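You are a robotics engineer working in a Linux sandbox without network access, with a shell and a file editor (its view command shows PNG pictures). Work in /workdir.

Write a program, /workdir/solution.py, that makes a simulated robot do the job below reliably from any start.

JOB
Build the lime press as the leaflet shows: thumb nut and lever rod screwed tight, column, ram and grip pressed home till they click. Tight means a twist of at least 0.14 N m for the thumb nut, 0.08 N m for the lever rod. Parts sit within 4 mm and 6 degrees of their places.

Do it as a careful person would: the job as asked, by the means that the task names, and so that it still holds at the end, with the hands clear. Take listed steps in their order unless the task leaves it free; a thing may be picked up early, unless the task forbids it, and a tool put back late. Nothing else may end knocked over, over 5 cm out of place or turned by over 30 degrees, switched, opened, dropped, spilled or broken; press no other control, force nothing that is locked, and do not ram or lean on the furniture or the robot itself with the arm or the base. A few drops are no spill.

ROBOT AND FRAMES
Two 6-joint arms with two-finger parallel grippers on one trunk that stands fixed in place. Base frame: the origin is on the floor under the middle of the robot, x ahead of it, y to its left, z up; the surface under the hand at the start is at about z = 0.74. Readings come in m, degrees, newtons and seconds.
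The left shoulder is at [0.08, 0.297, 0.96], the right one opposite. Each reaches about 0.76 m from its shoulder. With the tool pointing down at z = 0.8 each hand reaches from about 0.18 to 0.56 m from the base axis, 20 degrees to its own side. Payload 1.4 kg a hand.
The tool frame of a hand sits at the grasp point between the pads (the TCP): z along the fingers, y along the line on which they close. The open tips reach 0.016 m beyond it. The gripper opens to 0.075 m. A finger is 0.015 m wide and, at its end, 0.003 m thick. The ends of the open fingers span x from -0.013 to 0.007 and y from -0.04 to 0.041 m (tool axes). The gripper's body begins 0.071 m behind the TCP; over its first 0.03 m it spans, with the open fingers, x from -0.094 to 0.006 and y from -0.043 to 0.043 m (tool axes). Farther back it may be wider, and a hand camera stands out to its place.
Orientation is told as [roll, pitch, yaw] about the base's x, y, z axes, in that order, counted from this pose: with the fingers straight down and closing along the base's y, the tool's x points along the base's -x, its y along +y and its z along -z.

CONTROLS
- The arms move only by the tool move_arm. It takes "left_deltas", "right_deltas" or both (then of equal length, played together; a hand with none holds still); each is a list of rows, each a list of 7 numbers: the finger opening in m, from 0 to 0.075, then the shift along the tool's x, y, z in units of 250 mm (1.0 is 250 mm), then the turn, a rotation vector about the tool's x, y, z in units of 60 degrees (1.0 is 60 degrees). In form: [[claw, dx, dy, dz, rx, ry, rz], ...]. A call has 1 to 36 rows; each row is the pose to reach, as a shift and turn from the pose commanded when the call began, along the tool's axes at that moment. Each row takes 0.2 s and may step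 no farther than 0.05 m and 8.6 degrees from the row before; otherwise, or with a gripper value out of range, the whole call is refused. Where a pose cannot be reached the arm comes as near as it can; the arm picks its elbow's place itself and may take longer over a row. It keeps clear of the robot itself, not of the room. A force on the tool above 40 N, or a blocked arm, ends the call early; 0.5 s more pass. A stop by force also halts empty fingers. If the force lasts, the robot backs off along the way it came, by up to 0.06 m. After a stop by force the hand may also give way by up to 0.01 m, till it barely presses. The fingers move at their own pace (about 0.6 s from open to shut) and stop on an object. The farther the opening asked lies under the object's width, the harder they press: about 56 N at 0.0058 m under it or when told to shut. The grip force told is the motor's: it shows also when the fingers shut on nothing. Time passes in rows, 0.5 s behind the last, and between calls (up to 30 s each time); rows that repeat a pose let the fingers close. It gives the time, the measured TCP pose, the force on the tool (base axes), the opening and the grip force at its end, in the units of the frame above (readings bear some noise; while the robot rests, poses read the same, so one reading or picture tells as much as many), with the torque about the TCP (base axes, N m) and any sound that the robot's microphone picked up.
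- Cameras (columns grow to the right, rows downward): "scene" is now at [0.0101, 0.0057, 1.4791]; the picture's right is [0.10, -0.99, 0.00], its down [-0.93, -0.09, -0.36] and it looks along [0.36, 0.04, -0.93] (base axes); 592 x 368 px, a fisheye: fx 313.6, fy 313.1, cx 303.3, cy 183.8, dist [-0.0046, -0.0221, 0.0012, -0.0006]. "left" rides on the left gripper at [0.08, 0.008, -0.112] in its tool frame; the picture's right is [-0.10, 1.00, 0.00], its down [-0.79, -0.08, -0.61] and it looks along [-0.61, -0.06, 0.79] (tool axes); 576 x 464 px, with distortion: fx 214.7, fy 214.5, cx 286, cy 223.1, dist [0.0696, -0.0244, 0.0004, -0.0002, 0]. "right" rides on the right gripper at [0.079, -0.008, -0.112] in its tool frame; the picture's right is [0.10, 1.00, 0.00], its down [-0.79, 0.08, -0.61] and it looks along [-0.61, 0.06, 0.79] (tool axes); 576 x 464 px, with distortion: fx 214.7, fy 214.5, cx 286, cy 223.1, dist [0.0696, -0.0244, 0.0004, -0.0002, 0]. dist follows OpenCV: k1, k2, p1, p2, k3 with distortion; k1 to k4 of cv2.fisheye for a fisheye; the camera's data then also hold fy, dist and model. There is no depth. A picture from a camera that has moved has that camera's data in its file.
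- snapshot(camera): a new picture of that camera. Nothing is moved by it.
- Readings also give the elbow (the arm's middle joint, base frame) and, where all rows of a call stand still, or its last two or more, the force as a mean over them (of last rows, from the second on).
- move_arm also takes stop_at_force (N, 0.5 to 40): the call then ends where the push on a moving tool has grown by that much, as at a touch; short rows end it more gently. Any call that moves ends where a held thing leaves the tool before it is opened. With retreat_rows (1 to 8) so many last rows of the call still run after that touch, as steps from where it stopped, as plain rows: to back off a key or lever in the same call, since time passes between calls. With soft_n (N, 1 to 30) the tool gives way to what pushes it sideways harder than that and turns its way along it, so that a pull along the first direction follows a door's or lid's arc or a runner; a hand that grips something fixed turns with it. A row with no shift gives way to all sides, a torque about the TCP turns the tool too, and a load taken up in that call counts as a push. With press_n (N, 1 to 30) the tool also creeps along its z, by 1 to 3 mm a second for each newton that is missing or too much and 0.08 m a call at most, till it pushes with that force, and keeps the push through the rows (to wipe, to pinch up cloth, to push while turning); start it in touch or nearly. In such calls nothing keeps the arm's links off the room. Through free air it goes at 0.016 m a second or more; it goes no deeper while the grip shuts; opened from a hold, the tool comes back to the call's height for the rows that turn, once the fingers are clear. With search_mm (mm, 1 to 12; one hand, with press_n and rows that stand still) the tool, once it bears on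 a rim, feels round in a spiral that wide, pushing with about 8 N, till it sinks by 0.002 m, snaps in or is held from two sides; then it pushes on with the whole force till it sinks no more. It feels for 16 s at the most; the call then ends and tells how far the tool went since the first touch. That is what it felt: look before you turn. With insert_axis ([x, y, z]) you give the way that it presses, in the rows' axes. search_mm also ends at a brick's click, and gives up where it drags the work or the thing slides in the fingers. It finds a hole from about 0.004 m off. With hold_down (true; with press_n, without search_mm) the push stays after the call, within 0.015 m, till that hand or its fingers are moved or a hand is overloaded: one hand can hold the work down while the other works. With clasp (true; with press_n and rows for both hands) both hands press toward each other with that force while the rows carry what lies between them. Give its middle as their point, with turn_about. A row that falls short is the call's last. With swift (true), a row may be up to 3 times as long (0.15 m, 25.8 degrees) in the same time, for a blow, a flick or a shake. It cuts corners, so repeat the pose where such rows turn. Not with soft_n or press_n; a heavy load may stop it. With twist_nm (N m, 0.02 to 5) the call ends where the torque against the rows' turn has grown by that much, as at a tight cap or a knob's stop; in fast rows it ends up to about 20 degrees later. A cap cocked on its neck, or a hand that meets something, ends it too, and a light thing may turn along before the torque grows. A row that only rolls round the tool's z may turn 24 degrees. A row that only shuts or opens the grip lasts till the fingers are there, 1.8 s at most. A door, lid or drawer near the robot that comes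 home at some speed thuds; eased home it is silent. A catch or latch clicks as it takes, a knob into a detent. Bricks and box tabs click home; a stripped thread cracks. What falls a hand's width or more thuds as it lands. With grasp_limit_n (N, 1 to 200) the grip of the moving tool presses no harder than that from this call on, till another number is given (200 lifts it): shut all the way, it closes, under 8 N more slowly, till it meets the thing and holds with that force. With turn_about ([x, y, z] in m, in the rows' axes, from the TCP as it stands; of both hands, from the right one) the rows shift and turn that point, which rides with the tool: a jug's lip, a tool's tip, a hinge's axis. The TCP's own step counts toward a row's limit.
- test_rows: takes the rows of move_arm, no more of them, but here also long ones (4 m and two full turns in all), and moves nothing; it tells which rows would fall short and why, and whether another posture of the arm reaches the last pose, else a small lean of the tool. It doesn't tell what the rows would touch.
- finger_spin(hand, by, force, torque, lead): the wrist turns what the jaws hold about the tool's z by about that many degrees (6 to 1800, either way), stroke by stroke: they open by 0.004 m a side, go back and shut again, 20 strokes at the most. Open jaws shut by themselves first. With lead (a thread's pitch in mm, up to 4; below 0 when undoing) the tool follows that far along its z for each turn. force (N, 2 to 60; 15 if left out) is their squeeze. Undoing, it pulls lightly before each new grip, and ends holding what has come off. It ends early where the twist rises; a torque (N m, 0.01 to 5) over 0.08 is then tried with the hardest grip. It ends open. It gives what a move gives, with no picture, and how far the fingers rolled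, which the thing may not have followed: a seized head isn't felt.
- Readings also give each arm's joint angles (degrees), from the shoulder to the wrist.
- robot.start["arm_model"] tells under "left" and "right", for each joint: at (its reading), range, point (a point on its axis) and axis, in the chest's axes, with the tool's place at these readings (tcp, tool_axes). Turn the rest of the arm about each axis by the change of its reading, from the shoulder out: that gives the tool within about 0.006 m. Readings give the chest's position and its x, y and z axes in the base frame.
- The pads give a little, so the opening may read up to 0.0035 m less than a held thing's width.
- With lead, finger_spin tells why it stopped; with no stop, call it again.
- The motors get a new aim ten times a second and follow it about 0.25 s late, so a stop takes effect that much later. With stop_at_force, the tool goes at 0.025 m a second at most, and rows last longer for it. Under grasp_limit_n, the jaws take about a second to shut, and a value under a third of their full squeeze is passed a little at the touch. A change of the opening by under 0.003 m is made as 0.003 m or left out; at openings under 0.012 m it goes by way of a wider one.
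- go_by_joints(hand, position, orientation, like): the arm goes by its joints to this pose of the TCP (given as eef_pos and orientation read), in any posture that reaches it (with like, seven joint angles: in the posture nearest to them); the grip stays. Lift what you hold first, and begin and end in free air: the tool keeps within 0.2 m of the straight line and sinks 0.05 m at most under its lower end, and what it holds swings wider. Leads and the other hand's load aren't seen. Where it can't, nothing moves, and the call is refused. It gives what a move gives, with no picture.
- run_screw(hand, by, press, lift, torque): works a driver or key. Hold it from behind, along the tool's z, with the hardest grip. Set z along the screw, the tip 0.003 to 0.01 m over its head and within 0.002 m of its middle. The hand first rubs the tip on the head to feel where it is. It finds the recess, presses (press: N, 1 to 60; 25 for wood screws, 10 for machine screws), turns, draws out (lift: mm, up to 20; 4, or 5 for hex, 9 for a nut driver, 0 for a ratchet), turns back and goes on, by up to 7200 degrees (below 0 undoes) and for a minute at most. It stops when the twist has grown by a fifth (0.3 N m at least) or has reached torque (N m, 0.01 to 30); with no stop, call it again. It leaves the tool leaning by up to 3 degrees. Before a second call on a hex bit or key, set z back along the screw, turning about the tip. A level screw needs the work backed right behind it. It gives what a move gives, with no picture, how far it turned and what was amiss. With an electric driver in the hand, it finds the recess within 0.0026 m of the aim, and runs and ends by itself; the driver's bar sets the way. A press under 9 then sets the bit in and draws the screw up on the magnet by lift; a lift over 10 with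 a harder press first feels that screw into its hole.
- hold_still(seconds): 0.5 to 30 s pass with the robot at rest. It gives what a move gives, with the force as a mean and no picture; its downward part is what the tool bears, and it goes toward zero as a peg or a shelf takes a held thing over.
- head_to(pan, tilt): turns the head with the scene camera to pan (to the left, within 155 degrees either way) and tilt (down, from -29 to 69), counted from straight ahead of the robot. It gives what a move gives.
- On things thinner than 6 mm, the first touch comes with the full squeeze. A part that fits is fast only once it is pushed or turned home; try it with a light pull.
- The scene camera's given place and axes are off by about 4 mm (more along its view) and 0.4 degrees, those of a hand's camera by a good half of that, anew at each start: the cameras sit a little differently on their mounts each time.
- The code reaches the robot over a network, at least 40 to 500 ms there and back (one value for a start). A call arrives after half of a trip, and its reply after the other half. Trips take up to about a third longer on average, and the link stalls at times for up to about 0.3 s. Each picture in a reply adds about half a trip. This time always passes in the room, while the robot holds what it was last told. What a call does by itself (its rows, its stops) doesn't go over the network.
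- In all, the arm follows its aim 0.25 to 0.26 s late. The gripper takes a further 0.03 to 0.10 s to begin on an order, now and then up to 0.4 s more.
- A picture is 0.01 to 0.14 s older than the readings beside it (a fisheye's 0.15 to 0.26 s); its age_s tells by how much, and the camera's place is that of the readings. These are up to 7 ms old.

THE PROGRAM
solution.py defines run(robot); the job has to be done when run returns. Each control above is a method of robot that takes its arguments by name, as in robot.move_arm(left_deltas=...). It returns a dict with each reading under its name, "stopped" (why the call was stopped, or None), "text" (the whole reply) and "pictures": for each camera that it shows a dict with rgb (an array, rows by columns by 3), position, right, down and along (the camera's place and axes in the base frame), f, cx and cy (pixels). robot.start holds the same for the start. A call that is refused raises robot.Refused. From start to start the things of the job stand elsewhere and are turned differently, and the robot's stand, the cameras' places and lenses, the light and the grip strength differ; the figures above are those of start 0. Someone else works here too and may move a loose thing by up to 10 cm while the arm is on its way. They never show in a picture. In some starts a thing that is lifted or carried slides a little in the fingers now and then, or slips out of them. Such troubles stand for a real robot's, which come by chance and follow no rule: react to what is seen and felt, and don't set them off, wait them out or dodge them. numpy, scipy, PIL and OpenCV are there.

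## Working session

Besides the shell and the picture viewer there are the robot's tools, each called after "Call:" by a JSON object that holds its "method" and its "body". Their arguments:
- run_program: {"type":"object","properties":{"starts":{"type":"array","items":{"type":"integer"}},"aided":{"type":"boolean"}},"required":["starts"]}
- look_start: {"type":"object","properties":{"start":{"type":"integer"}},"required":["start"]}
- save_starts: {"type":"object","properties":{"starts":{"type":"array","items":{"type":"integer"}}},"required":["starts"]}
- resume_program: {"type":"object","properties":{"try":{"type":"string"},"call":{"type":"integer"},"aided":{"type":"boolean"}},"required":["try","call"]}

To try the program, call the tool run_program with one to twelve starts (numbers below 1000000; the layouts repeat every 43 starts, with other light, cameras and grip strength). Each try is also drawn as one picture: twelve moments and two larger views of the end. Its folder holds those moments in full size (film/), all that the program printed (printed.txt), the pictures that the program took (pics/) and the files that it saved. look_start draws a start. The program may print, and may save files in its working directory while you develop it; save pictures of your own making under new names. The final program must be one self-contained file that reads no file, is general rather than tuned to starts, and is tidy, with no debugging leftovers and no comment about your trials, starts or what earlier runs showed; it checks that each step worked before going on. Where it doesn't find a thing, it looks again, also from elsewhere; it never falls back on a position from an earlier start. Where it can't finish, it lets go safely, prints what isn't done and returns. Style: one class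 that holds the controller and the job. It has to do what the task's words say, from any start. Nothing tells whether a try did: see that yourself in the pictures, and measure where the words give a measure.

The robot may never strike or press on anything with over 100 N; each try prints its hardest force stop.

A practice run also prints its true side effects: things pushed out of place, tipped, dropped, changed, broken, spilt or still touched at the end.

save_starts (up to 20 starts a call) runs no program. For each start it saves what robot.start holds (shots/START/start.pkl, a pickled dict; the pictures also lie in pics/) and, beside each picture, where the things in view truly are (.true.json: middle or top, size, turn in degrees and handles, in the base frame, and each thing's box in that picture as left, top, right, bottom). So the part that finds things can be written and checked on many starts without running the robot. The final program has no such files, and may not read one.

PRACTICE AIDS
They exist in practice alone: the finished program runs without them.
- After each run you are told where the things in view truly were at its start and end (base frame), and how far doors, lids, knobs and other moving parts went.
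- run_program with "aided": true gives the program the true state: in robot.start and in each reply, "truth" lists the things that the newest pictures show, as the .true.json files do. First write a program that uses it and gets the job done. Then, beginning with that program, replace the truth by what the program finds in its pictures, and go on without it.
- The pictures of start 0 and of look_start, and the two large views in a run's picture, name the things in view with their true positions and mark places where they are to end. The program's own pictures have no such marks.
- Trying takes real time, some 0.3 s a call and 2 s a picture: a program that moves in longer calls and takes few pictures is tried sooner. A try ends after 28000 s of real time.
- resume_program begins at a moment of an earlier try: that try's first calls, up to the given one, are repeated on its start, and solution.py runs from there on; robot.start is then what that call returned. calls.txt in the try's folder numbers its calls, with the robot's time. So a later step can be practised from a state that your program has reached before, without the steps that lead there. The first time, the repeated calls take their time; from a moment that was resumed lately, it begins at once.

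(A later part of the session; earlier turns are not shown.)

```bash
cd /workdir && cat src/a_geo.py src/b_shapes.py
```

```text
"""Builds the lime press with two soft arms, guided by the head and hand cameras.

Poses are 4 x 4 matrices in metres; shapes are written in millimetres. A part's
origin is the middle of its underside, and its x points from the cup to the column.
"""
import contextlib
import functools
import itertools
import re
from types import SimpleNamespace as Record

import cv2
import numpy as np
from scipy.linalg import block_diag
from scipy.ndimage import binary_fill_holes, gaussian_filter1d, maximum_filter1d, uniform_filter1d
from scipy.spatial import ConvexHull, cKDTree
from scipy.spatial.transform import Rotation

MM = 0.001
DEG = np.pi / 180
TABLE = 0.74
UP = np.array([0.0, 0.0, 1.0])
HANDS = ("left", "right")


# ------------------------------------------------------------------ poses

def rotation(v):
    """Matrix of a rotation vector."""
    return cv2.Rodrigues(np.array(v, float))[0]


def pose(xyz=(0, 0, 0), rot=None):
    T = np.eye(4)
    T[:3, 3] = xyz
    if rot is not None:
        T[:3, :3] = rot
    return T


def upright(x, y, z, yaw=0.0):
    return pose((x, y, z), rotation((0, 0, yaw)))


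def twist(v):
    return pose(v[:3], rotation(v[3:]))


def untwist(T):
    return np.r_[T[:3, 3], Rotation.from_matrix(T[:3, :3]).as_rotvec()]


def inv(T):
    return pose(-T[:3, :3].T @ T[:3, 3], T[:3, :3].T)


def apply(T, points):
    return np.asarray(points) @ T[:3, :3].T + T[:3, 3]


def shifted(T, step):
    return pose(T[:3, 3] + step, T[:3, :3])


def adjoint(T):
    """Carries a twist from the frame of T into the frame that T is given in."""
    R = T[:3, :3]
    return np.block([[R, np.cross(T[:3, 3], R.T).T], [np.zeros((3, 3)), R]])


def yaw_of(T):
    return np.arctan2(T[1, 0] - T[0, 1], T[0, 0] + T[1, 1])


def tilt_of(T):
    return np.arccos(np.clip(T[2, 2], -1, 1))


def level(T):
    return upright(*T[:3, 3], yaw_of(T))


def wrap(angle, period=2 * np.pi):
    return (angle + period / 2) % period - period / 2


def norm(v):
    return np.linalg.norm(v, axis=-1)


def spread(mm, deg):
    """Covariance of a twist from its standard deviations."""
    return np.diag(np.r_[np.ones(3) * mm * MM, np.ones(3) * deg * DEG] ** 2)


def carried(cov, T):
    """A covariance of twists of the frame T, in the frame that T is given in."""
    return adjoint(T) @ cov @ adjoint(T).T


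def nudged(T, frame, step):
    """A pose moved along with a twist of another frame."""
    return twist(untwist(frame @ twist(step) @ inv(frame) @ T))


def tool_pose(point, azimuth, pitch):
    """The tool at a point, leaning by pitch from straight down toward azimuth."""
    return pose(point, rotation((0, 0, azimuth)) @ rotation((0, np.pi - pitch, 0)))


# ------------------------------------------------------------------ the arm

AXES = (2, 1, 1, 1, 0, 2)
LINKS = np.array([(20, 0, 0), (0, 0, 264), (-60, 0, 245), (0, 0, 74), (0, 0, 0), (44, 0, 166.3)]) * MM
LOW = np.array([-145, -88, 2, -88, -88, -118]) * DEG
HIGH = np.array([145, 118, 175, 88, 88, 118]) * DEG
STIFFNESS = np.array([80.0, 80, 80, 10, 10, 10])
MASSES = np.array([0.0, 1.2, 1.0, 0.5, 0.4, 0.6])


def chain(q):
    """Frames of the six joints and of the tool, seen from the shoulder; q may hold many postures."""
    q = np.asarray(q)
    frames = np.zeros(q.shape[:-1] + (7, 4, 4))
    T = np.eye(4)
    for j, axis in enumerate(AXES):
        a, b = (axis + 1) % 3, (axis + 2) % 3
        turn = np.zeros(q.shape[:-1] + (4, 4)) + np.eye(4)
        turn[..., a, a] = turn[..., b, b] = np.cos(q[..., j])
        turn[..., b, a] = np.sin(q[..., j])
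        turn[..., a, b] = -turn[..., b, a]
        frames[..., j, :, :] = T = T @ turn
        T = T @ pose(LINKS[j])
    frames[..., 6, :, :] = T
    return frames


def joint_axes(frames):
    return np.stack([frames[..., j, :3, axis] for j, axis in enumerate(AXES)], -2)


def jacobian(q):
    frames = chain(q)
    axes = joint_axes(frames)
    return np.vstack([np.cross(axes, frames[6, :3, 3] - frames[:6, :3, 3]).T, axes.T])


def weight_torque(q):
    """What the arm's own weight does to each joint."""
    frames = chain(q)
    points = frames[..., :3, 3]
    middles = (points[..., :6, :] + points[..., 1:, :]) / 2
    beyond = np.triu(np.ones((6, 6))) * MASSES
    lever = beyond @ middles - beyond.sum(1)[:, None] * points[..., :6, :]
    return (np.cross(lever, -9.81 * UP) * joint_axes(frames)).sum(-1)


def posture(T):
    """Joint angles (elbow up) for tool poses seen from the shoulder; NaN where out of reach."""
    R = T[..., :3, :3]
    wrist = T[..., :3, 3] - R @ LINKS[5]
    swing = np.arctan2(wrist[..., 1], wrist[..., 0])
    c, s = np.cos(swing)[..., None], np.sin(swing)[..., None]
    out, across = c * R[..., 0, :] + s * R[..., 1, :], c * R[..., 1, :] - s * R[..., 0, :]
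    lean = np.pi + np.arctan2(-out[..., 2], -R[..., 2, 2])
    x = norm(wrist[..., :2]) - LINKS[0, 0] - LINKS[3, 2] * np.sin(lean)
    z = wrist[..., 2] - LINKS[3, 2] * np.cos(lean)
    upper, fore = norm(LINKS[1]), norm(LINKS[2])
    cosine = (x * x + z * z - upper ** 2 - fore ** 2) / (2 * upper * fore)
    bend = np.arccos(np.where(np.abs(cosine) <= 1, cosine, np.nan))
    shoulder = np.arctan2(x, z) - np.arctan2(fore * np.sin(bend), upper + fore * np.cos(bend))
    elbow = bend - np.arctan2(LINKS[2, 0], LINKS[2, 2])
    return np.stack([swing, shoulder, elbow, lean - shoulder - elbow,
                     -np.arcsin(np.clip(across[..., 2], -1, 1)), np.arctan2(across[..., 0], across[..., 1])], -1)


def leeway(q):
    """Angle left to the nearest joint end, a stretched elbow or a wrist over the shoulder."""
    room = np.minimum(q - LOW, HIGH - q).min(-1)
    wrist = norm(chain(np.nan_to_num(q))[..., 5, :2, 3])
    return np.nan_to_num(np.minimum(np.minimum(room, q[..., 2] - 24 * DEG), (wrist - 0.07) * 5), nan=-1)


# ------------------------------------------------------------------ shapes
# An edge is sampled as rows of point and direction. A solid is a box or a cone:
# (is round, x, y, half length, half width, bottom, top, narrowing per height).

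def line(a, b):
    a, b = np.array(a, float), np.array(b, float)
    count = max(2, int(norm(b - a) / 2) - 1)
    steps = np.arange(1, count + 1)[:, None] / (count + 1)
    return np.hstack([a + steps * (b - a), np.tile((b - a) / norm(b - a), (count, 1))])


def circle(r, z, x=0, y=0, first=0, last=360):
    count = max(4, int((last - first) * DEG * r / 2))
    a = (first + (last - first) * (np.arange(count) + 0.5) / count) * DEG
    return np.stack([x + r * np.cos(a), y + r * np.sin(a), z + 0 * a, -np.sin(a), np.cos(a), 0 * a], 1)


def rectangle(hx, hy, z, x=0, y=0, r=0):
    edges = [line((x + s * (hx - r), y + s * hy, z), (x - s * (hx - r), y + s * hy, z)) for s in (1, -1)]
    edges += [line((x + s * hx, y - s * (hy - r), z), (x + s * hx, y + s * (hy - r), z)) for s in (1, -1)]
    if r:
        edges += [circle(r, z, x + a * (hx - r), y + b * (hy - r), 90 * k, 90 * k + 90)
                  for k, (a, b) in enumerate(((1, 1), (-1, 1), (-1, -1), (1, -1)))]
    return np.vstack(edges)


def square(half, z, x=0, y=0):
    return rectangle(half, half, z, x, y)


def corners(half, z0, z1, x=0, top=None):
    top = top or half
    return np.vstack([line((x + a * half, b * half, z0), (x + a * top, b * top, z1))
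                      for a in (-1, 1) for b in (-1, 1)])


def box(hx, hy, z0, z1, x=0, y=0, taper=0):
    return (0, x, y, hx, hy, z0, z1, taper / (z1 - z0))


def cone(r0, r1, z0, z1, x=0, y=0):
    return (1, x, y, r0, r0, z0, z1, (r0 - r1) / (z1 - z0))


def turned(*profile):
    """Cones along a profile of (radius, height)."""
    return [cone(r0, r1, z0, z1) for (r0, z0), (r1, z1) in zip(profile, profile[1:]) if z1 > z0]


def shape(solids, edges=(), fillet=None):
    """A fillet is (centre line, radius) of a rounded upper edge, which shows only as an outline."""
    solids = np.array(solids, float) * [1, MM, MM, MM, MM, MM, MM, 1]
    low = np.c_[solids[:, 1:3] - solids[:, 3:5], solids[:, 5]].min(0)
    high = np.c_[solids[:, 1:3] + solids[:, 3:5], solids[:, 6]].max(0)
    return Record(solids=solids, edges=np.vstack([np.zeros((0, 6)), *edges]) * [MM, MM, MM, 1, 1, 1], fillet=fillet,
                  middle=(low + high) / 2, size=high - low, skin=skin(solids), hulls=[skin([s]) for s in solids])


def skin(solids):
    """Points on the surface of solids."""
    points = []
    for is_round, x, y, hx, hy, z0, z1, taper in solids:
        for z in np.linspace(z0, z1, 2 + int((z1 - z0) / 0.02)):
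            less = taper * (z - z0)
            count = 8 + 8 * int(max(hx, hy) / 0.016)
            a = np.arange(count) * 2 * np.pi / count
            ring = np.c_[np.cos(a), np.sin(a)]
            ring = ring if is_round else ring / np.abs(ring).max(1)[:, None]
            points.append(np.c_[ring * (hx - less, hy - less) + (x, y), np.full(count, z)])
    return np.vstack(points)


def distance(solids, points):
    """Distance of points from the nearest solid, negative inside."""
    is_round, x, y, hx, hy, z0, z1, taper = solids.T
    dx, dy, z = np.abs(points[..., :1] - x), np.abs(points[..., 1:2] - y), points[..., 2:]
    less = taper * (np.clip(z, z0, z1) - z0)
    a = np.where(is_round, np.hypot(dx, dy), dx) - hx + less
    b = np.where(is_round, -1, dy - hy + less)
    c = np.maximum(z0 - z, z - z1)
    outside = np.sqrt(np.maximum(a, 0) ** 2 + np.maximum(b, 0) ** 2 + np.maximum(c, 0) ** 2)
    return (outside + np.minimum(np.maximum(np.maximum(a, b), c), 0)).min(-1)


def least_gap(centres, radii, bodies):
    """The distance, up to 5 cm, of each row of balls from the nearest of the (shape, pose) bodies."""
    gaps = np.full(centres.shape[:2], 0.05)
    radii = np.broadcast_to(radii, gaps.shape)
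    for form, T in bodies:
        local = apply(inv(T), centres)
        near = norm(np.maximum(np.abs(local - form.middle) - form.size / 2, 0)) - radii < 0.05
        if near.any():
            gaps[near] = np.minimum(gaps[near], distance(form.solids, local[near]) - radii[near])
    return gaps.min(1)


def hidden(solids, points, eye, grow=-0.25 * MM):
    """Which points have a solid between them and the eye."""
    ray = eye - points + 1e-12
    result = np.zeros(len(points), bool)
    for is_round, x, y, hx, hy, z0, z1, taper in solids:
        a, b = (z0 - grow - points[:, 2]) / ray[:, 2], (z1 + grow - points[:, 2]) / ray[:, 2]
        enter, leave = np.maximum(np.minimum(a, b), 0), np.minimum(np.maximum(a, b), 1)
        px, py = points[:, 0] - x, points[:, 1] - y
        less, rate = taper * (points[:, 2] - z0) - grow, taper * ray[:, 2]
        if is_round:
            r = hx - less
            A = ray[:, 0] ** 2 + ray[:, 1] ** 2 - rate ** 2 + 1e-15
            B = px * ray[:, 0] + py * ray[:, 1] + r * rate
            t = np.array([enter, leave, np.clip(-B / A, enter, np.maximum(enter, leave))])
            result |= (enter < leave) & (((A * t + 2 * B) * t + px ** 2 + py ** 2 - r ** 2).min(0) < 0)
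            continue
        for p, d, half in ((px, ray[:, 0], hx), (-px, -ray[:, 0], hx), (py, ray[:, 1], hy), (-py, -ray[:, 1], hy)):
            t = (half - less - p) / (d + rate)
            leave = np.where(d + rate > 0, np.minimum(leave, t), leave)
            enter = np.where(d + rate < 0, np.maximum(enter, t), enter)
        result |= enter < leave
    return result


def contours(form, eye):
    """The edges of a shape and its outlines from this eye, without those that it hides itself."""
    edges = [form.edges]
    for is_round, x, y, r, _, z0, z1, taper in form.solids:
        cosine = (r - taper * (eye[2] - z0)) / (np.hypot(eye[0] - x, eye[1] - y) + 1e-9)
        if is_round and abs(cosine) < 1 and z1 - z0 > 2.5 * MM:
            for a in np.arctan2(eye[1] - y, eye[0] - x) + np.array([-1, 1]) * np.arccos(cosine):
                ends = [((x + radius * np.cos(a)) / MM, (y + radius * np.sin(a)) / MM, z / MM)
                        for radius, z in ((r, z0), (r - taper * (z1 - z0), z1))]
                edges.append(line(*ends) * [MM, MM, MM, 1, 1, 1])
    if form.fillet:
        middle, along = form.fillet[0][:, :3] * MM, form.fillet[0][:, 3:]
        normal = np.cross(along, eye - middle)
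        normal *= np.sign(normal[:, 2:]) / norm(normal)[:, None]
        outward = (normal * np.cross(along, UP)).sum(1) > 0
        edges.append(np.hstack([middle + form.fillet[1] * MM * normal, along])[outward])
    edges = np.vstack(edges)
    return edges[~hidden(form.solids, edges[:, :3], eye)]


def laid(form, down):
    """The pose over the origin in which a shape touches the table with this direction of its own downward."""
    T = pose(rot=rotation((0, np.arctan2(norm(down[:2]), -down[2]), 0)))
    T = T @ upright(0, 0, 0, -np.arctan2(down[1], down[0] + 1e-6))
    return shifted(T, [*-apply(T, form.middle)[:2], TABLE - apply(T, form.skin)[:, 2].min()])


def is_on_table(form, T):
    return apply(T, form.skin)[:, 2].min() < TABLE + 7 * MM


def slants(form, rest, toward):
    """Downward directions of a shape, tilted from one at rest toward another, from which it tips back."""
    axis, apart = np.cross(rest, toward), np.arccos(np.clip(rest @ toward, -1, 1)) / DEG
    downs = {a: rotation(a * DEG * axis / norm(axis)) @ rest for a in range(0, 91, 15)}
    heights = {a: ((form.skin - form.skin.mean(0)) @ down).max() for a, down in downs.items()}
    return [downs[a] for a in range(0, 76, 15) if apart - a < 115
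            and (not a or apart - a > 65 and (a < 20 or heights[a + 15] > heights[a]))]


def resting_poses(form, symmetry):
    """The ways in which a shape can lie on the table over the origin, upright first."""
    faces = ConvexHull(form.skin - form.skin.mean(0)).equations
    stable = faces[(-faces[:, 3:] * faces[:, :3] @ faces[:, :3].T + faces[:, 3]).max(1) < 0.01 * MM]
    downs = [-UP]
    for down in stable[np.argsort(-stable[:, 3]), :3]:
        down = down if symmetry == 1 else np.array([norm(down[:2]), 0, down[2]])
        if all(norm(down - other) > 0.35 for other in downs):
            downs.append(down)
    return [laid(form, down) for down in downs]


SHAPES = {
    "base": shape(
        [box(59, 63, 0, 19), box(83, 39, 0, 19), box(77, 57, 0, 19), box(18.5, 18.5, 20, 47.2, 50, taper=2.7),
         cone(28.4, 28.4, 20, 26.2, -25)],
        [square(18.5, 20, 50), square(15.8, 47.6, 50), square(9.6, 47.3, 50), corners(18.5, 20, 47.6, 50, 15.8),
         circle(28.4, 26.2, -25), circle(25, 26.2, -25), circle(28.4, 20, -25)],
        fillet=(rectangle(80.9, 60.9, 16.5, r=22.5), 3.5)),
    "holder": shape(
        [box(105, 34, 0, 14), box(14.8, 14.8, 14, 54, -72), cone(22, 22, 14, 36, -6),
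         cone(9.7, 9.7, 14, 40, 48), cone(9.7, 9.7, 14, 36, 88)],
        [rectangle(108, 36, 14, r=8), rectangle(108, 36, 0, r=8), square(14.8, 54, -72), square(14.8, 14, -72),
         corners(14.8, 14, 54, -72), circle(22, 14, -6), circle(9.7, 40, 48), circle(9.7, 14, 48),
         circle(9.7, 36, 88), circle(9.7, 14, 88)]),
    "leaflet": shape([box(1, 212, 0, 302), box(30, 212, 30, 302, 30)]),
    "column": shape(
        [box(9, 9, 0, 184), box(13, 13, 72, 80), cone(4, 4, 184, 198)],
        [corners(9, 2, 72), corners(9, 80, 182), square(9, 1), square(13, 72), square(13, 80), corners(13, 72, 80),
         square(9, 183), circle(3.3, 198)]),
    "cup": shape(
        turned((24, 0), (25.7, 54)),
        [circle(25.7, 53.9), circle(24, 0.1)]),
    "ring arm": shape(
        [box(16, 16, 0, 34), box(15, 11, 0, 9, -30), cone(33, 33, 0, 9, -75)],
        [square(16, 34), square(16, 0), square(9.5, 34), corners(16, 0, 34), circle(26.6, 9, -75)]
        + [circle(33, z, -75, 0, 20, 340) for z in (0, 9)]
        + [line((-44, y, z), (-16, y, z)) for y in (-11, 11) for z in (0, 9)]),
    "funnel": shape(
        turned((4.8, 0), (4.8, 7.2), (25, 17.1), (25, 28), (28.1, 28), (28.1, 40)),
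        [circle(27.5, 40), circle(28.1, 28), circle(25, 17.1), circle(4.8, 0)]),
    "strainer": shape(
        turned((21.5, 0), (28.5, 3.5), (28.5, 17), (11, 17), (3, 25.5)),
        [circle(26.3, 17), circle(23.5, 1)]),
    "dome": shape(
        turned((22.8, 0), (23.2, 10), (22.4, 18), (18.6, 24), (13.5, 28.5), (9.4, 28.5), (9.4, 40)),
        [circle(22.8, 0), circle(9.3, 40), circle(6.4, 40), circle(9.4, 28.6)]),
    "sleeve": shape(
        [box(13, 13, 0, 38)],
        [square(13, 38), square(13, 0), square(10, 38), corners(13, 0, 38)]),
    "gear head": shape(
        [box(15.7, 15.7, 0, 32), box(30, 12.7, 2.3, 31, -45), cone(14, 14, 0, 32, -75),
         box(12, 12, 2.7, 10.2, -40, -26), cone(11, 11, 10.2, 30, -40, -26), box(7, 2, 9, 23, -45, 15)],
        [square(15.7, 32), square(15.7, 0), square(9.3, 32), corners(15.7, 0, 32), circle(5, 31, -75),
         circle(11, 30, -40, -26), circle(4.5, 29, -40, -26), square(12, 2.7, -40, -26), square(12, 10.2, -40, -26)]
        + [circle(14, z, -75, 0, 65, 295) for z in (0, 32)] + [circle(9, 17, -45, 16)[:, [0, 2, 1, 3, 5, 4]]]
        + [line((-69, y, z), (-16, y, z)) for y in (-12.7, 12.7) for z in (2.3, 31)]),
    "nut": shape(
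        turned((9.1, 0), (9.1, 3.6), (13.5, 3.6), (13.5, 14.8), (11.1, 17.4)),
        [circle(4.8, 0), circle(9.1, 0), circle(13.5, 3.6), circle(13.5, 14.8), circle(11.1, 17.4)]),
    "ram": shape(
        turned((4.9, 0), (4.9, 72.2), (8.9, 72.2), (8.9, 83.8), (6.9, 86)),
        [circle(8.9, 72.2), circle(8.9, 83.8), circle(6.9, 86), circle(3.6, 0)]),
    "rod": shape(
        turned((4, 0), (4, 26), (8, 26), (8, 56), (4.8, 56), (4.8, 96), (3.2, 98)),
        [circle(8, 26), circle(8, 56), circle(3.2, 98), circle(3.2, 0)]),
    "grip": shape(
        turned((10.7, 0), (12.3, 49.2), (6.9, 53.9)),
        [circle(10.3, 0), circle(6.9, 53.9)]),
}

# A finger in slices across the tool's z: (z, least x, thickness); its flat side lies at x = 6.
FINGER = np.array([(16, -5, 3.5), (8, -10, 5.2), (0, -17, 6.5), (-10, -26.4, 8.5), (-20, -36, 12.8),
                   (-30, -49, 16.9), (-38, -62, 21), (-45, -110, 25), (-58, -110, 25)]) * MM
# The arm as balls: (joint, place in its frame, radius).
LINK_BALLS = np.array([(1, 0, 0, 200, 45), (2, 0, 0, 0, 52), (2, -45, 0, 50, 48), (2, -55, 0, 100, 45),
                       (2, -60, 0, 150, 45), (2, -60, 0, 200, 45), (3, 0, 0, 0, 52), (3, 0, 0, 37, 52),
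                       (3, -50, 0, 74, 38), (4, 0, 0, 0, 48)])
HAND_BOXES = np.array([[(-96, -44, -100), (6, 44, -64)], [(-75, -31, -195), (-13, 31, -100)]]) * MM


def finger_outline(opening):
    """The fingertips as the hand's own camera sees them, in the tool frame."""
    edges = []
    for side in (-1, 1):
        y = side * opening / 2 / MM
        outer = [(6, y + side * thick, z) for z, _, thick in FINGER[:6] / MM]
        inner = [(least, y + side * max(0, -z) * 0.075, z) for z, least, _ in FINGER[:5] / MM]
        edges += [line(a, b) for path in (outer, inner) for a, b in zip(path, path[1:])]
        edges.append(line((6, y, 17.9), (6, y + 3 * side, 17.9)))
    return shape([box(31, 31, -195, -100, -44)], edges)


def finger_slices(opening):
    """Corner points of both fingers, by finger and slice."""
    return np.array([[[(x, side * (opening / 2 + t), z) for x in (least, 6 * MM) for t in (0, thick)]
                      for z, least, thick in FINGER] for side in (-1, 1)])


@functools.lru_cache(None)
def hand_balls(opening):
    """The hand as balls (x, y, z, radius) in the tool frame."""
    balls = []
    for side, z in itertools.product((-1, 1), np.r_[15, 10, 5, 0, -6, -12, -19, -26, -33, -40, -51] * MM):
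        least, thick = (np.interp(-z, -FINGER[:, 0], FINGER[:, k]) for k in (1, 2))
        r = min(thick / 2, 7 * MM)
        for x in np.linspace(least + r, 6 * MM - r, 2 + int(-least / (r + 8 * MM))):
            balls += [(x, side * (opening / 2 + y), z, r) for y in {r, thick - r}]
    for x, y in itertools.product(np.linspace(-79, -9, 5), np.linspace(-27, 27, 4)):
        balls.append((x * MM, y * MM, -0.081, 0.019))
    balls += [(-0.044, 0, z, 0.034) for z in (-0.11, -0.14, -0.17)]
    balls += [(x, 0, -0.12, 0.008) for x in np.arange(0, 0.07, 0.012)] + [(0.088, 0, -0.12, 0.022)]
    return np.array(balls)


def fits_in_hand(form, tool, opening):
    """Whether the hand, with the tool at this pose in a shape's frame, stays outside it."""
    hand = hand_balls(round(opening, 3))
    return (distance(form.solids, apply(tool, hand[:, :3])) - hand[:, 3]).min() > -0.5 * MM


def is_pinched(form, T, opening):
    """Whether a shape at this pose in the tool frame still lies against the pads."""
    pad = [(x, opening / 2, z) for z in np.arange(-20, 19, 2) * MM
           for x in np.arange(np.interp(-z, -FINGER[:, 0], FINGER[:, 1]), 6.1 * MM, 2 * MM)]
    return distance(form.solids, apply(inv(T), pad)).min() < 2.5 * MM
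```

```bash
cd /workdir && cat src/c_vision.py
```

```text
# ------------------------------------------------------------------ pictures

def project(view, points):
    """Pixels of points given in the camera's frame."""
    depth = np.maximum(points[..., 2], 1e-3)
    x, y, d = points[..., 0] / depth, points[..., 1] / depth, view.dist
    r2 = x * x + y * y + 1e-18
    if view.fisheye:
        t = np.arctan(np.sqrt(r2))
        scale = t * np.polyval([*d[::-1], 1], t * t) / np.sqrt(r2)
        u, v = x * scale, y * scale
    else:
        r2 = np.minimum(r2, 3.2)
        scale = 1 + r2 * (d[0] + r2 * (d[1] + r2 * d[4]))
        u = x * scale + 2 * d[2] * x * y + d[3] * (r2 + 2 * x * x)
        v = y * scale + d[2] * (r2 + 2 * y * y) + 2 * d[3] * x * y
    return np.stack([u, v], -1) * view.focal + view.centre


def make_view(picture):
    rgb = np.ascontiguousarray(picture["rgb"][..., :3])
    red, green, blue = cv2.split(cv2.GaussianBlur(rgb.astype(np.float32), (0, 0), 0.5))
    axes = Rotation.from_matrix(np.array([picture["right"], picture["down"], picture["along"]]).T)
    return Record(rgb=rgb, tones=np.dstack([(red + green + blue) / 3, 1.5 * (green - red), red - blue]),
                  focal=np.array([picture["f"], picture["fy"]]), centre=np.array([picture["cx"], picture["cy"]]),
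                  dist=picture["dist"], fisheye=picture["model"] == "fisheye",
                  pose=pose(picture["position"], axes.as_matrix()),
                  free=cv2.copyMakeBorder(np.ones((rgb.shape[0] - 8, rgb.shape[1] - 8), np.uint8), 4, 4, 4, 4, 0))


def block_out(view, points, grow=2):
    """Marks what a convex body, given by its corners in the world, covers in the picture."""
    points = apply(inv(view.pose), points)
    steps = np.linspace(0, 1, 4)[:, None, None, None]
    points = (points[:, None] * steps + points[None] * (1 - steps)).reshape(-1, 3)
    points = points[points[:, 2] > 0.3 * norm(points)]
    if len(points) > 2:
        hull = cv2.convexHull(project(view, points).round().astype(np.int32))
        cv2.fillConvexPoly(view.free, hull, 0)
        cv2.polylines(view.free, [hull], True, 0, 2 * grow)


def block_out_hand(view, tool, opening):
    for finger in finger_slices(opening):
        for k in range(len(finger) - 1):
            block_out(view, apply(tool, finger[k:k + 2].reshape(-1, 3)))
    for ends in HAND_BOXES:
        block_out(view, apply(tool, list(itertools.product(*ends.T))))


def is_free(view, points):
    """Whether points in the camera's frame show in the picture, with no hand before them."""
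    u, v = project(view, points).round().astype(int).T
    rows, columns = view.free.shape
    return (points[:, 2] > 0.02) & (view.free[np.clip(v, 0, rows - 1), np.clip(u, 0, columns - 1)] > 0)


def visible_edges(view, bodies, others=()):
    """World rows of point and direction on the edges of (shape, pose) bodies that the view should show."""
    eye, found = view.pose[:3, 3], []
    for form, T in bodies:
        edges = contours(form, apply(inv(T), eye))
        edges = np.hstack([apply(T, edges[:, :3]), edges[:, 3:] @ T[:3, :3].T])
        edges = edges[is_free(view, apply(inv(view.pose), edges[:, :3]))]
        for other, place in (*bodies, *others):
            if other is not form:
                back = inv(place)
                edges = edges[~hidden(other.solids, apply(back, edges[:, :3]), apply(back, eye))]
        found.append(edges)
    return np.vstack(found)


def edge_profiles(view, edges, frame, reach):
    """For each edge point: the contrast at offsets across it, and its pixels of travel per twist of frame."""
    to_camera = inv(view.pose)
    points = apply(to_camera, edges[:, :3])
    pixels = project(view, points)
    slope = np.stack([project(view, points + 1e-5 * axis) - pixels for axis in to_camera[:3, :3].T], -1) / 1e-5
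    along = (slope @ edges[:, 3:, None])[..., 0]
    along /= norm(along)[:, None] + 1e-9
    across = along[:, ::-1] * [1, -1]
    pull = (across[:, None] @ slope)[:, 0]
    travel = np.hstack([pull @ frame[:3, :3], np.cross(edges[:, :3] - frame[:3, 3], pull) @ frame[:3, :3]])
    offsets = np.arange(-2 * reach - 1, 2 * reach + 2) / 2
    tones = 0
    for step in (-1, 0, 1):
        at = (pixels[:, None] + across[:, None] * offsets[:, None] + along[:, None] * step).astype(np.float32)
        tones = tones + cv2.remap(view.tones, at, None, cv2.INTER_CUBIC, borderMode=cv2.BORDER_REPLICATE) / 3
    light = uniform_filter1d(tones[..., 0], 9, axis=1)[:, 1:-1] + 20
    return offsets[1:-1], norm(tones[:, 2:] - tones[:, :-2]) / light, travel


def search_twist(offsets, contrast, travel, cov):
    """The twist that lays most edge points on contrast, found by narrowing down random trials."""
    random = np.random.default_rng(0)
    strength, rows = contrast / (contrast + 0.05), np.arange(len(travel))
    mean, root, rarity = np.zeros(6), np.linalg.cholesky(cov), np.linalg.inv(cov)
    for blur in offsets[-1] * np.array([0.3, 0.2, 0.14, 0.1, 0.07, 0.05, 0.03]) + 0.4:
        smooth = gaussian_filter1d(maximum_filter1d(strength, int(blur) + 1, axis=1), blur, axis=1)
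        trials = mean + random.standard_normal((1500, 6)) @ root.T
        at = np.clip((2 * (trials @ travel.T - offsets[0]) + 0.5).astype(int), 0, len(offsets) - 1)
        score = smooth[rows, at].mean(1) - 0.002 * (trials @ rarity * trials).sum(1)
        best = trials[np.argsort(-score)[:70]]
        mean, root = best.mean(0), np.linalg.cholesky(1.5 * np.cov(best.T) + 1e-6 * cov)
    return mean


def fit(view, bodies, frame, cov, others=()):
    """Lays the edges of (shape, pose) bodies on the picture's, moving them together by a twist of frame.

    cov is what is believed of that twist beforehand. The result holds the twist, the information that
    the picture gives about it, the share of the edges that was found (in all, and of those that lie
    across the vertical), and how many were looked for.
    """
    step, rarity = np.zeros(6), np.linalg.inv(cov)
    result = Record(step=step, info=np.zeros((6, 6)), share=0.0, across=0.0, count=0)
    reach, searches = 24, 0
    for window in (0, 0, 3, 2, 2):
        moved = frame @ twist(step)
        edges = visible_edges(view, [(form, moved @ inv(frame) @ T) for form, T in bodies], others)
        if len(edges) < 12:
            return result
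        edges = edges[::1 + len(edges) // 500]
        offsets, contrast, travel = edge_profiles(view, edges, moved, window or reach)
        if not window:
            left = cov * (0.1 if searches else 1)
            doubt = np.sqrt(np.percentile((travel @ left * travel).sum(1), 90))
            if doubt > 0.8:
                keep = np.abs(offsets) <= 3 * doubt + 2
                step = step + search_twist(offsets[keep], contrast[:, keep], travel, left)
            reach, searches = int(min(24, doubt + 4)), searches + 1
            continue
        before, here, after = contrast[:, :-2], contrast[:, 1:-1], contrast[:, 2:]
        peaks = here * (here >= before) * (here > after) * np.exp(-(offsets[1:-1] / window) ** 2)
        k, rows = peaks.argmax(1), np.arange(len(edges))
        a, b, c = before[rows, k], here[rows, k], after[rows, k]
        gap = offsets[1:-1][k] + 0.5 * np.clip(0.5 * (a - c) / (a - 2 * b + c - 1e-9), -0.5, 0.5)
        trust = (peaks[rows, k] > 0) * (b > 0.015) * b / (b + 0.04)
        change = np.zeros(6)
        for _ in range(6):
            weight = trust / (1 + ((gap - travel @ change) / (0.25 * window)) ** 2)
            scaled = travel.T * weight / 0.4 ** 2 / max(3, len(edges) / 40)
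            info = scaled @ travel
            change = np.linalg.solve(info + rarity, scaled @ gap - rarity @ step)
        step = step + change
    across = np.average(weight, weights=np.abs(travel[:, :3] @ frame[2, :3]))
    return Record(step=step, info=info, share=weight.mean(), across=across, count=len(edges))


def range_doubt(view, form, T, frame, error):
    """One picture judges distance by size, so a small error of a shape puts it far off along the ray."""
    ray = frame[:3, :3].T @ (apply(T, form.middle) - view.pose[:3, 3]) * error / np.sort(form.size)[1]
    return block_diag(np.outer(ray, ray), np.zeros((3, 3))) + spread(0.15, 0.02)


# ------------------------------------------------------------------ the table from above

CELL = 0.002
AREA = np.array([(0.1, -0.62), (0.95, 0.72)])


def from_above(view, height):
    """The picture laid on a level plane over the table (rows along x, columns along y), and what of it shows."""
    x, y = np.meshgrid(*(np.arange(a, b, CELL) for a, b in AREA.T), indexing="ij")
    at = project(view, apply(inv(view.pose), np.dstack([x, y, np.full_like(x, TABLE + height)]))).astype(np.float32)
    return (cv2.remap(view.rgb, at, None, cv2.INTER_LINEAR).astype(np.float32),
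            cv2.remap(view.free, at, None, cv2.INTER_NEAREST) > 0)


def is_green(rgb):
    return rgb[..., 1] > 1.17 * np.maximum(rgb[..., 0], rgb[..., 2]) + 2


def blobs(mask):
    """The table positions of the cells of each connected patch."""
    count, labels = cv2.connectedComponents(mask.astype(np.uint8))
    return [np.argwhere(labels == k) * CELL + AREA[0] for k in range(1, count)]


def find_base(view):
    """The base is the one large green plate; gives its pose, or None."""
    rgb, shown = from_above(view, 0.018)
    green = cv2.morphologyEx((is_green(rgb) & shown).astype(np.uint8), cv2.MORPH_CLOSE, np.ones((7, 7)))
    best = Record(share=0.3, pose=None)
    for cells in blobs(cv2.morphologyEx(green, cv2.MORPH_OPEN, np.ones((25, 25)))):
        if not 0.015 < len(cells) * CELL ** 2 < 0.028:
            continue
        long_side = np.linalg.eigh(np.cov(cells.T))[1][:, 1]
        for sense in (1, -1):
            T = upright(*cells.mean(0), TABLE, np.arctan2(sense * long_side[1], sense * long_side[0]))
            seen = fit(view, [(SHAPES["base"], T)], T, spread(np.array([5, 5, 0.01]), np.array([0.01, 0.01, 4])))
            if seen.share > best.share:
                best = Record(share=seen.share, pose=level(T @ twist(seen.step)))
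    return best.pose


# ------------------------------------------------------------------ finding loose things

BENCH = np.array([(-0.245, -0.4), (0.53, 0.48)])
LEAN = 28 * DEG


def pixels_of(view, points):
    return project(view, apply(inv(view.pose), points))


def bench_grid(base, step):
    """Points on the part of the table that belongs to this job."""
    x, y = np.meshgrid(*(np.linspace(a, b, int((b - a) / step)) for a, b in BENCH.T))
    return apply(base, np.dstack([x, y, 0 * x]))


def materials(view, base):
    """Masks of what each pixel shows, judged by its tone against the table's wood."""
    tone = np.log(cv2.GaussianBlur(view.rgb.astype(np.float32), (0, 0), 0.6) + 4)
    points = bench_grid(base, 0.01).reshape(-1, 3)
    u, v = pixels_of(view, points[is_free(view, apply(inv(view.pose), points))]).round().astype(int).T
    red, green, blue = np.moveaxis(tone - np.median(tone[v, u], 0), -1, 0)
    light, painted = (red + green + blue) / 3, 2 * green - red - blue > 0.25
    apart = cv2.dilate(painted.astype(np.uint8), np.ones((3, 3))) == 0
    return {"green": painted, "brown": (green - red < -0.08) & (light < -0.2), "black": (light < -0.7) & apart,
            "steel": ((blue - red > 0.14) | (light < -0.7)) & apart}


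def silhouette(view, form, T, depth=np.inf):
    """What a shape covers in the picture, each of its solids down to this depth under its top."""
    mask = np.zeros_like(view.free)
    for points in (apply(T, hull) for hull in form.hulls):
        points[:, 2] = np.maximum(points[:, 2], points[:, 2].max() - depth)
        points = apply(inv(view.pose), points)
        if points[:, 2].min() > 0.02:
            cv2.fillConvexPoly(mask, cv2.convexHull((8 * project(view, points)).astype(np.int32)), 1, 8, 3)
    return mask


def find_leaflet(view, base):
    """The pose of the leaflet, from the border between its paper and the table; None if there is none."""
    masks = materials(view, base)
    paper = cv2.blur((masks["steel"] | masks["green"]).astype(np.float32), (3, 3))
    inside = [(0, y, 0.008) for y in np.linspace(-0.2, 0.2, 15)]
    inside += [(0, y, z) for y in (-0.204, 0.204) for z in np.linspace(0.02, 0.12, 5)]
    outside = np.array(inside) + ([(0, 0, -0.016)] * 15 + [(0, -0.014, 0)] * 5 + [(0, 0.014, 0)] * 5)
    places = np.array([(x, y, 0) for x in np.arange(0.1, 0.32, 0.004) for y in np.arange(-0.15, 0.3, 0.005)])
    best = Record(score=0.5, pose=None)
    for yaw in np.arange(-20, 21, 2) * DEG:
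        T = base @ upright(0, 0, 0, yaw) @ pose(rot=rotation((0, LEAN, 0)))
        at = pixels_of(view, apply(T, np.vstack([inside, outside])) + places[:, None]).astype(np.float32)
        scores = cv2.remap(paper, at, None, cv2.INTER_LINEAR) @ np.repeat([1, -1], len(inside)) / len(inside)
        if scores.max() > best.score:
            best = Record(score=scores.max(), pose=shifted(T, places[scores.argmax()]))
    return best.pose


def plane_point(view, pixel, height):
    """Where the ray through a pixel meets a level plane."""
    xy = (np.asarray(pixel) - view.centre) / view.focal
    for _ in range(12):
        xy += (pixel - project(view, np.r_[xy, 1])) / view.focal
    ray = view.pose[:3, :3] @ np.r_[xy, 1]
    return view.pose[:3, 3] + ray * (height - view.pose[2, 3]) / ray[2]


def open_table(view, base, bodies):
    """The pixels that show the bare table or something unknown on it."""
    grid, mask = bench_grid(base, 0.02), np.zeros_like(view.free)
    border = np.vstack([grid[0], grid[:, -1], grid[-1, ::-1], grid[::-1, 0]])
    cv2.fillPoly(mask, [pixels_of(view, border).round().astype(np.int32)], 1)
    for form, T in bodies:
        mask[cv2.dilate(silhouette(view, form, T), np.ones((5, 5))) > 0] = 0
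    return mask & view.free


def patches(mask, least=14):
    """The larger connected patches of a mask, with small gaps and all holes filled."""
    mask = binary_fill_holes(cv2.morphologyEx(mask.astype(np.uint8), cv2.MORPH_CLOSE, np.ones((3, 3))))
    count, labels, stats, _ = cv2.connectedComponentsWithStats(
        cv2.morphologyEx(mask.astype(np.uint8), cv2.MORPH_OPEN, np.ones((2, 2))))
    return [labels == k for k in range(1, count) if stats[k, cv2.CC_STAT_AREA] >= least]


def overlay(view, patch, shown, form, rest, depth):
    """Slides a shape in a resting pose over a patch; gives the best overlap and the pose at it."""
    middle = np.argwhere(patch).mean(0)[::-1]
    height = max(apply(rest, form.middle)[2], apply(rest, form.skin)[:, 2].max() - depth)
    mask = silhouette(view, form, shifted(rest, plane_point(view, middle, height) * (1, 1, 0)), depth)
    u, v, w, h = cv2.boundingRect(mask)
    reach = max(w, h) // 2
    windows = (np.pad(image, reach)[v:v + h + 2 * reach, u:u + w + 2 * reach] for image in (patch, shown))
    common, seen = (cv2.matchTemplate(window.astype(np.float32), mask[v:v + h, u:u + w].astype(np.float32),
                                      cv2.TM_CCORR) for window in windows)
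    scores = common / (patch.sum() + np.maximum(0.85 * np.maximum(seen, 0.3 * mask.sum()) - common, 0))
    best = np.argwhere(scores > scores.max() - 0.01).mean(0)[::-1] - reach
    return scores.max(), shifted(rest, plane_point(view, middle + best, height) * (1, 1, 0))
```

```bash
cd /workdir && sed -n 1,260p src/d_job.py
```

```text
# ------------------------------------------------------------------ the job

MATERIAL = {"base": "green", "holder": "brown", "ring arm": "green", "gear head": "green", "sleeve": "black",
            "grip": "black",
            **dict.fromkeys(("column", "cup", "funnel", "strainer", "dome", "nut", "ram", "rod"), "steel")}
# The share of its edges by which a thing is known where it is expected, and told from all the others.
RECOGNISED = {"steel": 0.27, "brown": 0.33, "green": 0.38, "black": 0.48}
SURE = {"steel": 0.36, "brown": 0.38, "green": 0.43, "black": 0.48}
# Odds for a part to lie upside down: some look alike both ways, and the nut then shows few of its edges.
UPTURNED = {"sleeve": -1, "strainer": -1, "nut": 0.25}
LOOSE = ("holder", "ring arm", "gear head", "sleeve", "grip", "cup", "strainer", "dome", "nut")


def part(mate, seat, clear, entry, symmetry, grasps, squeeze=40, weight=0.9, catch=0, thread=0, tight=0):
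    """mate: what it goes into or onto. seat: its place on the base. clear, entry: how far above that place it is
    free, and meets its mate. symmetry: the ways in which it fits (0: round). grasps: (x, y, z, least z of
    the fingers, width, depth on the pads). All in mm; squeeze and weight in N."""
    return Record(mate=mate, seat=pose(np.array(seat) * MM), clear=clear * MM, entry=entry * MM, symmetry=symmetry,
                  grasps=np.array(grasps) * MM, squeeze=squeeze, weight=weight, catch=catch * MM,
                  thread=thread * MM, tight=tight)


PARTS = {
    "column": part("base", (50, 0, 20), 28, 28, 4, [(0, 0, z, 0, 18, 2) for z in (150, 135, 120)], 40, 1.8, catch=5),
    "cup": part("base", (-25, 0, 20), 6.2, 6.2, 0, [(0, 0, 40, 0, 51, 4)], 25),
    "ring arm": part("column", (50, 0, 100), 118, 104, 1, [(0, 0, 23, 0, 32, 13), (-32, 0, 5, 2.5, 22, 12)], 60),
    "funnel": part("ring arm", (-25, 0, 81), 28, 11, 0, [(0, 0, 34, 31.5, 57, 9)], 25),
    "strainer": part("funnel", (-25, 0, 114.4), 6.3, 6.3, 0, [(0, 0, 11, 8, 57, 9)], 25),
    "dome": part("strainer", (-24.4, 0, 118.4), 22, 7.4, 0, [(0, 0, 34, 29.5, 19, 9), (0, 0, 10, 4, 46.5, 9)]),
    "sleeve": part("column", (50, 0, 134), 84, 70, 4, [(0, 0, 25, 0, 26, 7)]),
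    "gear head": part("column", (50, 0, 172), 46, 32, 1, [(0, 0, 20, 0, 31.4, 6), (-41, -10, 19, 11, 54, 7)], 60),
    "nut": part("column", (50, 0, 204.3), 14, 14, 0, [(0, 0, 8, 4, 26.5, 8)], thread=7.5, tight=0.14),
    "ram": part("gear head", (-25, 0, 146), 58, 58, 0, [(0, 0, 78, 70, 18, 7)], catch=5),
    "rod": part("gear head", (10, -26, 184.3), 18, 18, 0, [(0, 0, 46, 0, 16, 5)], thread=2.5, tight=0.08),
    "grip": part("rod", (10, -26, 240.3), 42, 42, 0, [(0, 0, 30, 0, 23.3, 9)], catch=8),
}
LIFT = 0.055
LEAD = 1.25 * MM / (2 * np.pi)
PITCHES = (-45, -38, -30, -22, -12, 0, 15, 25, 35, 45, 55, 65, 78, 90, 105, 120)
FROM_BELOW = tuple(range(135, 301, 15))
# Where a part cannot be taken squarely, the fingers may come to it tilted and turned by so much.
SKEWS = list(itertools.product((0, -12, 12, -24, 24), (0, -12, 12, -24, 24, -34, 34)))
POOR = -1.5
SOCKETS = {"column": 0.04, "funnel": 0.012, "ram": 0.026, "rod": 0.022}
IN_HOLDER = {"column": pose((-0.072, 0, 0.014)), "funnel": pose((-0.006, 0, 0.024)), "ram": pose((0.048, 0, 0.014)),
             "rod": pose((0.088, 0, 0.014))}
TRUNK = shape([box(120, 88, 760, 900, 40, y) for y in range(-352, 353, 176)] + [cone(60, 60, 890, 1560, -30)]
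              + [cone(55, 55, 890, 990, 80, y) for y in (-297, 297)])
OPEN = 0.075
FRICTION = np.array([0.3, 0.85, 0.85, 0.6, 0.45, 0.45]) * DEG
PLAY = np.array([0.14, 0, 0, 0, 0.05, 0.03]) * DEG
GIVE = np.array([0.15, 0.1, 0.1, 0.8, 0.6, 0.3]) * DEG
# An arm's calibration: twist of the shoulder, joint offsets, flex per torque of three joints, twist of the tool.
USUAL = np.r_[np.zeros(4), -0.8 * DEG, np.zeros(7), np.array([0.05, 0.04, 0.15]) * DEG, np.zeros(6)]
DOUBT = np.r_[np.array([11, 7, 5]) * MM, np.array([0.3, 0.5, 0.6, 0.6, 0.6, 0.9, 2.8, 2.5, 2.5]) * DEG,
              np.array([0.015, 0.02, 0.12]) * DEG, np.full(3, 1.2 * MM), np.full(3, 0.3 * DEG)]
JITTER = spread(0.5, 0.13)
IDLE_TWIST = 0.055
TOUCH = 4.0
NEIGHBOURS = shape([box(300, 200, 0, 90, 50, 680), box(150, 200, 0, 300, 300, 750)])
SLID = spread(np.array([3.5, 0.6, 3.5]), np.array([1, 6, 1]))
SEAT_PLAY = np.r_[np.full(3, 1.5 * MM), np.array([2, 2, 2.5]) * DEG]
IN_HAND = spread(np.array([1.2, 0.6, 1.2]), np.array([0.5, 1.2, 0.5]))


class Trouble(Exception):
    """A step did not work out."""


class PressBuilder:
    def __init__(self, robot):
        self.robot = robot
        self.reply = robot.start
        self.random = np.random.default_rng(0)
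        self.arms = {side: self.make_arm(side) for side in HANDS}
        self.things = {}
        self.lost = set()
        self.handled = set()
        self.bench = None
        self.clutter = []
        self.racked = dict(IN_HOLDER)
        self.built = {}
        self.mishaps = []
        self.unscrewed = {name: spec.thread for name, spec in PARTS.items()}
        self.snapped = False

    # -------------------------------------------------------------- knowing where the arms are

    def make_arm(self, side):
        start = self.robot.start
        joints = np.array(start["arm_model"][side]["point"]) + start["chest position"]
        arm = Record(side=side, shoulder=pose((*joints[0, :2], joints[1, 2])), calibration=USUAL.copy(),
                     cov=np.diag(DOUBT ** 2), sightings=[], friction=FRICTION.copy(), bias=np.zeros(6),
                     heading=np.zeros(6), opening=OPEN, held=None, fingers=np.eye(4), trim=np.eye(4),
                     watching=False, anchored=False)
        arm.q = arm.aim = self.read_joints(arm)
        arm.mount = inv(self.read_tool(side)) @ make_view(start["pictures"][side]).pose
        return arm

    def read_tool(self, side):
        turn = Rotation.from_euler("xyz", self.reply[side + "_orientation"], degrees=True)
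        return pose(self.reply[side + "_eef_pos"], turn.as_matrix() @ np.diag([-1.0, 1.0, -1.0]))

    def read_joints(self, arm):
        return posture(inv(arm.shoulder) @ self.read_tool(arm.side))

    def width(self, arm):
        return self.reply[arm.side + "_gripper_width"]

    def links(self, arm, q, calibration):
        bent = q + calibration[6:12] + weight_torque(q) * np.r_[0, calibration[12:15], 0, 0]
        return arm.shoulder @ twist(calibration[:6]) @ chain(bent)

    def tool(self, arm, q=None, calibration=None):
        """Where the tool truly is at these joint angles."""
        c = arm.calibration if calibration is None else calibration
        return self.links(arm, arm.q if q is None else q, c)[..., 6, :, :] @ twist(c[15:]) @ arm.trim

    def solve(self, arm, tools):
        """The joint angles at which the tool truly has these poses."""
        c = arm.calibration
        q = posture(inv(arm.shoulder @ twist(c[:6])) @ tools @ inv(twist(c[15:]) @ arm.trim)) - c[6:12]
        return q - weight_torque(q) * np.r_[0, c[12:15], 0, 0]

    def camera(self, arm):
        """The hand camera's true pose in the tool frame."""
        return inv(arm.fingers) @ arm.mount

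    def sensitivity(self, arm, q, frame):
        """Twists of the tool, in frame, for each number of the calibration."""
        back = np.linalg.inv(self.tool(arm, q)) @ frame
        change = np.array([inv(frame) @ self.tool(arm, q, arm.calibration + 1e-6 * unit) @ back
                           for unit in np.eye(len(USUAL))])
        return np.moveaxis(change[..., [0, 1, 2, 2, 0, 1], [3, 3, 3, 1, 2, 0]], 0, -1) / 1e-6

    def doubt(self, arm, frame, touching=False):
        """Covariance of the tool's pose as a twist of frame; a touch bends the arm unseen by the motors."""
        slope = self.sensitivity(arm, arm.q, frame)
        cov = slope @ arm.cov @ slope.T + carried(JITTER, inv(frame) @ self.tool(arm))
        if touching:
            give = adjoint(inv(frame) @ pose(self.tool(arm)[:3, 3])) @ jacobian(arm.q) * GIVE
            cov = cov + give @ give.T
        return cov

    def recalibrate(self, arm):
        """Fits the arm's calibration to all the tool poses that its camera has measured."""
        for _ in range(4):
            info, pull = np.diag(DOUBT ** -2), (USUAL - arm.calibration) / DOUBT ** 2
            for q, tool, weight in arm.sightings:
                error = -untwist(inv(tool) @ self.tool(arm, q))
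                slope = self.sensitivity(arm, q, tool)
                weight = weight / (1 + error @ weight @ error / 30) if len(arm.sightings) > 4 else weight
                info, pull = info + slope.T @ weight @ slope, pull + slope.T @ weight @ error
            arm.cov = np.linalg.inv(info)
            arm.calibration = arm.calibration + arm.cov @ pull

    # -------------------------------------------------------------- moving

    def other(self, arm):
        return self.arms["right" if arm.side == "left" else "left"]

    def take_reply(self, reply):
        self.reply = reply
        self.snapped |= "snap" in reply["text"]
        for arm in self.arms.values():
            read = self.read_joints(arm)
            arm.q = np.clip(arm.q, read - PLAY, read + PLAY)

    def anchor(self, arm):
        """Commands the pose that the arm has, so that the rows start from a known one."""
        side, arm.aim, arm.heading, arm.anchored = arm.side, self.read_joints(arm), np.zeros(6), False
        with contextlib.suppress(self.robot.Refused):
            self.take_reply(self.robot.go_by_joints(hand=side, position=self.reply[side + "_eef_pos"],
                                                    orientation=self.reply[side + "_orientation"],
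                                                    like=self.reply[side + "_joint angles"]))
            arm.anchored = True

    def send(self, arm, aims, **options):
        """Commands these joint angles in turn."""
        steps, last = [], arm.aim
        for aim in aims:
            change = untwist(inv(chain(last)[6]) @ chain(aim)[6])
            count = 1 + int(max(norm(change[:3]) / 0.04, norm(change[3:]) / (7 * DEG)))
            steps += list(np.linspace(last, aim, count + 1)[1:])
            last = aim
        for first in range(0, len(steps), 36):
            batch = np.array(steps[first:first + 36])
            rows = [[float(arm.opening), *(untwist(T) / np.repeat([0.25, 60 * DEG], 3)).tolist()]
                    for T in inv(chain(arm.aim)[6]) @ chain(batch)[:, 6]]
            self.take_reply(self.robot.move_arm(**{arm.side + "_deltas": rows}, **options))
            arm.aim = batch[-1]
            text = self.reply["text"]
            why = self.reply["stopped"] or "leant" in text and "it touched something"
            if why or "out of reach" in text:
                self.anchor(arm)
                if why or any(float(short) > 0.006 for short in re.findall(r"short by ([\d.]+) m", text)):
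                    raise Trouble(f"the {arm.side} arm fell short: {why or 'a pose was out of reach'}")

    def push(self, arm, force, q, point=(0, 0, 0)):
        """What to add to the joints' aims for a downward force through a point of the held part."""
        lever = chain(q)[6, :3, :3] @ apply(arm.held.pose, point)
        return jacobian(q).T @ np.r_[-force * UP, np.cross(lever, -force * UP)] / STIFFNESS

    def holding(self, arm, q):
        """The aim that would keep the arm and its load in this posture if the joints had no friction."""
        if not arm.held or arm.opening:
            return q + arm.bias
        return q + arm.bias - self.push(arm, PARTS[arm.held.name].weight, q, SHAPES[arm.held.name].middle)

    def strain(self, arm):
        """The force with which the tool bears on something, from how far the joints trail their aims."""
        lag, slack, root = arm.aim - self.holding(arm, arm.q), arm.friction + PLAY, np.sqrt(STIFFNESS)
        return norm(np.linalg.pinv((jacobian(arm.q)[:3] / root).T) @ ((lag - np.clip(lag, -slack, slack)) * root))

    def drive(self, arm, path, push=0, learn=False, **options):
        """Follows a path of joint angles, leading each joint by its friction; push is added to the aims."""
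        aims, last = [], arm.q
        for q in path:
            moving = np.abs(q - last) > 0.04 * DEG
            arm.heading = np.where(moving, np.sign(q - last), arm.heading)
            last = np.where(moving, q, last)
            aims.append(self.holding(arm, q) + arm.heading * (arm.friction + PLAY))
        aims, before = list(np.array(aims) + push), arm.q
        if len(path) > 3:
            arm.q = path[-1] - 3 * PLAY * arm.heading
        self.send(arm, aims + aims[-1:], **options)
        if learn and self.strain(arm) < TOUCH:
            moved = np.abs(arm.q - (path[-4] if len(path) > 3 else before)) > 0.3 * DEG
            short = np.clip(path[-1] - arm.q, -DEG, DEG) * moved
            arm.bias += 0.4 * short
            arm.friction = np.clip(arm.friction + 0.15 * short * arm.heading, 0.3 * FRICTION, 2.5 * FRICTION)

    def straight(self, arm, start, goal, step=0.01):
        """Joint angles along a straight move of the tool."""
        shift, turn = goal[:3, 3] - start[:3, 3], untwist(inv(start) @ goal)[3:]
        count = 1 + int(max(norm(shift) / step, norm(turn) / (step * 5)))
        path = self.solve(arm, np.array([shifted(start, shift * k) @ twist(np.r_[0, 0, 0, turn * k])
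                                         for k in np.arange(1, count + 1) / count]))
        if leeway(path).min() < -1 * DEG:
            raise Trouble(f"the {arm.side} arm cannot reach that far")
        return path

    def slide(self, arm, goal, step=0.01, **options):
        self.drive(arm, self.straight(arm, self.tool(arm), goal, step), **options)

    def settle(self, arm, goal, point=None, within=0.5 * MM):
        """Trims the tool's pose till a point that rides with it is on the arc that the shoulder dips along."""
        point = goal[:3, 3] if point is None else point
        rider, lead = inv(goal) @ pose(point), 0.7 * arm.friction + PLAY
        for _ in range(9):
            if self.strain(arm) > TOUCH:
                return
            error = -untwist(pose(-point) @ self.tool(arm) @ rider)
            slope = adjoint(pose(self.tool(arm)[:3, 3] - point)) @ jacobian(arm.q)
            weights = np.diag(1 / np.array([within, within, 1.6 * MM, 0.7 * DEG, 0.7 * DEG, 0.8 * DEG]))
            weights[:2, 2] = -slope[:2, 1] / slope[2, 1] / within
            error, slope = weights @ error, weights @ slope
            if max(norm(error[:2]), np.abs(error[2:]).max()) < 1:
```

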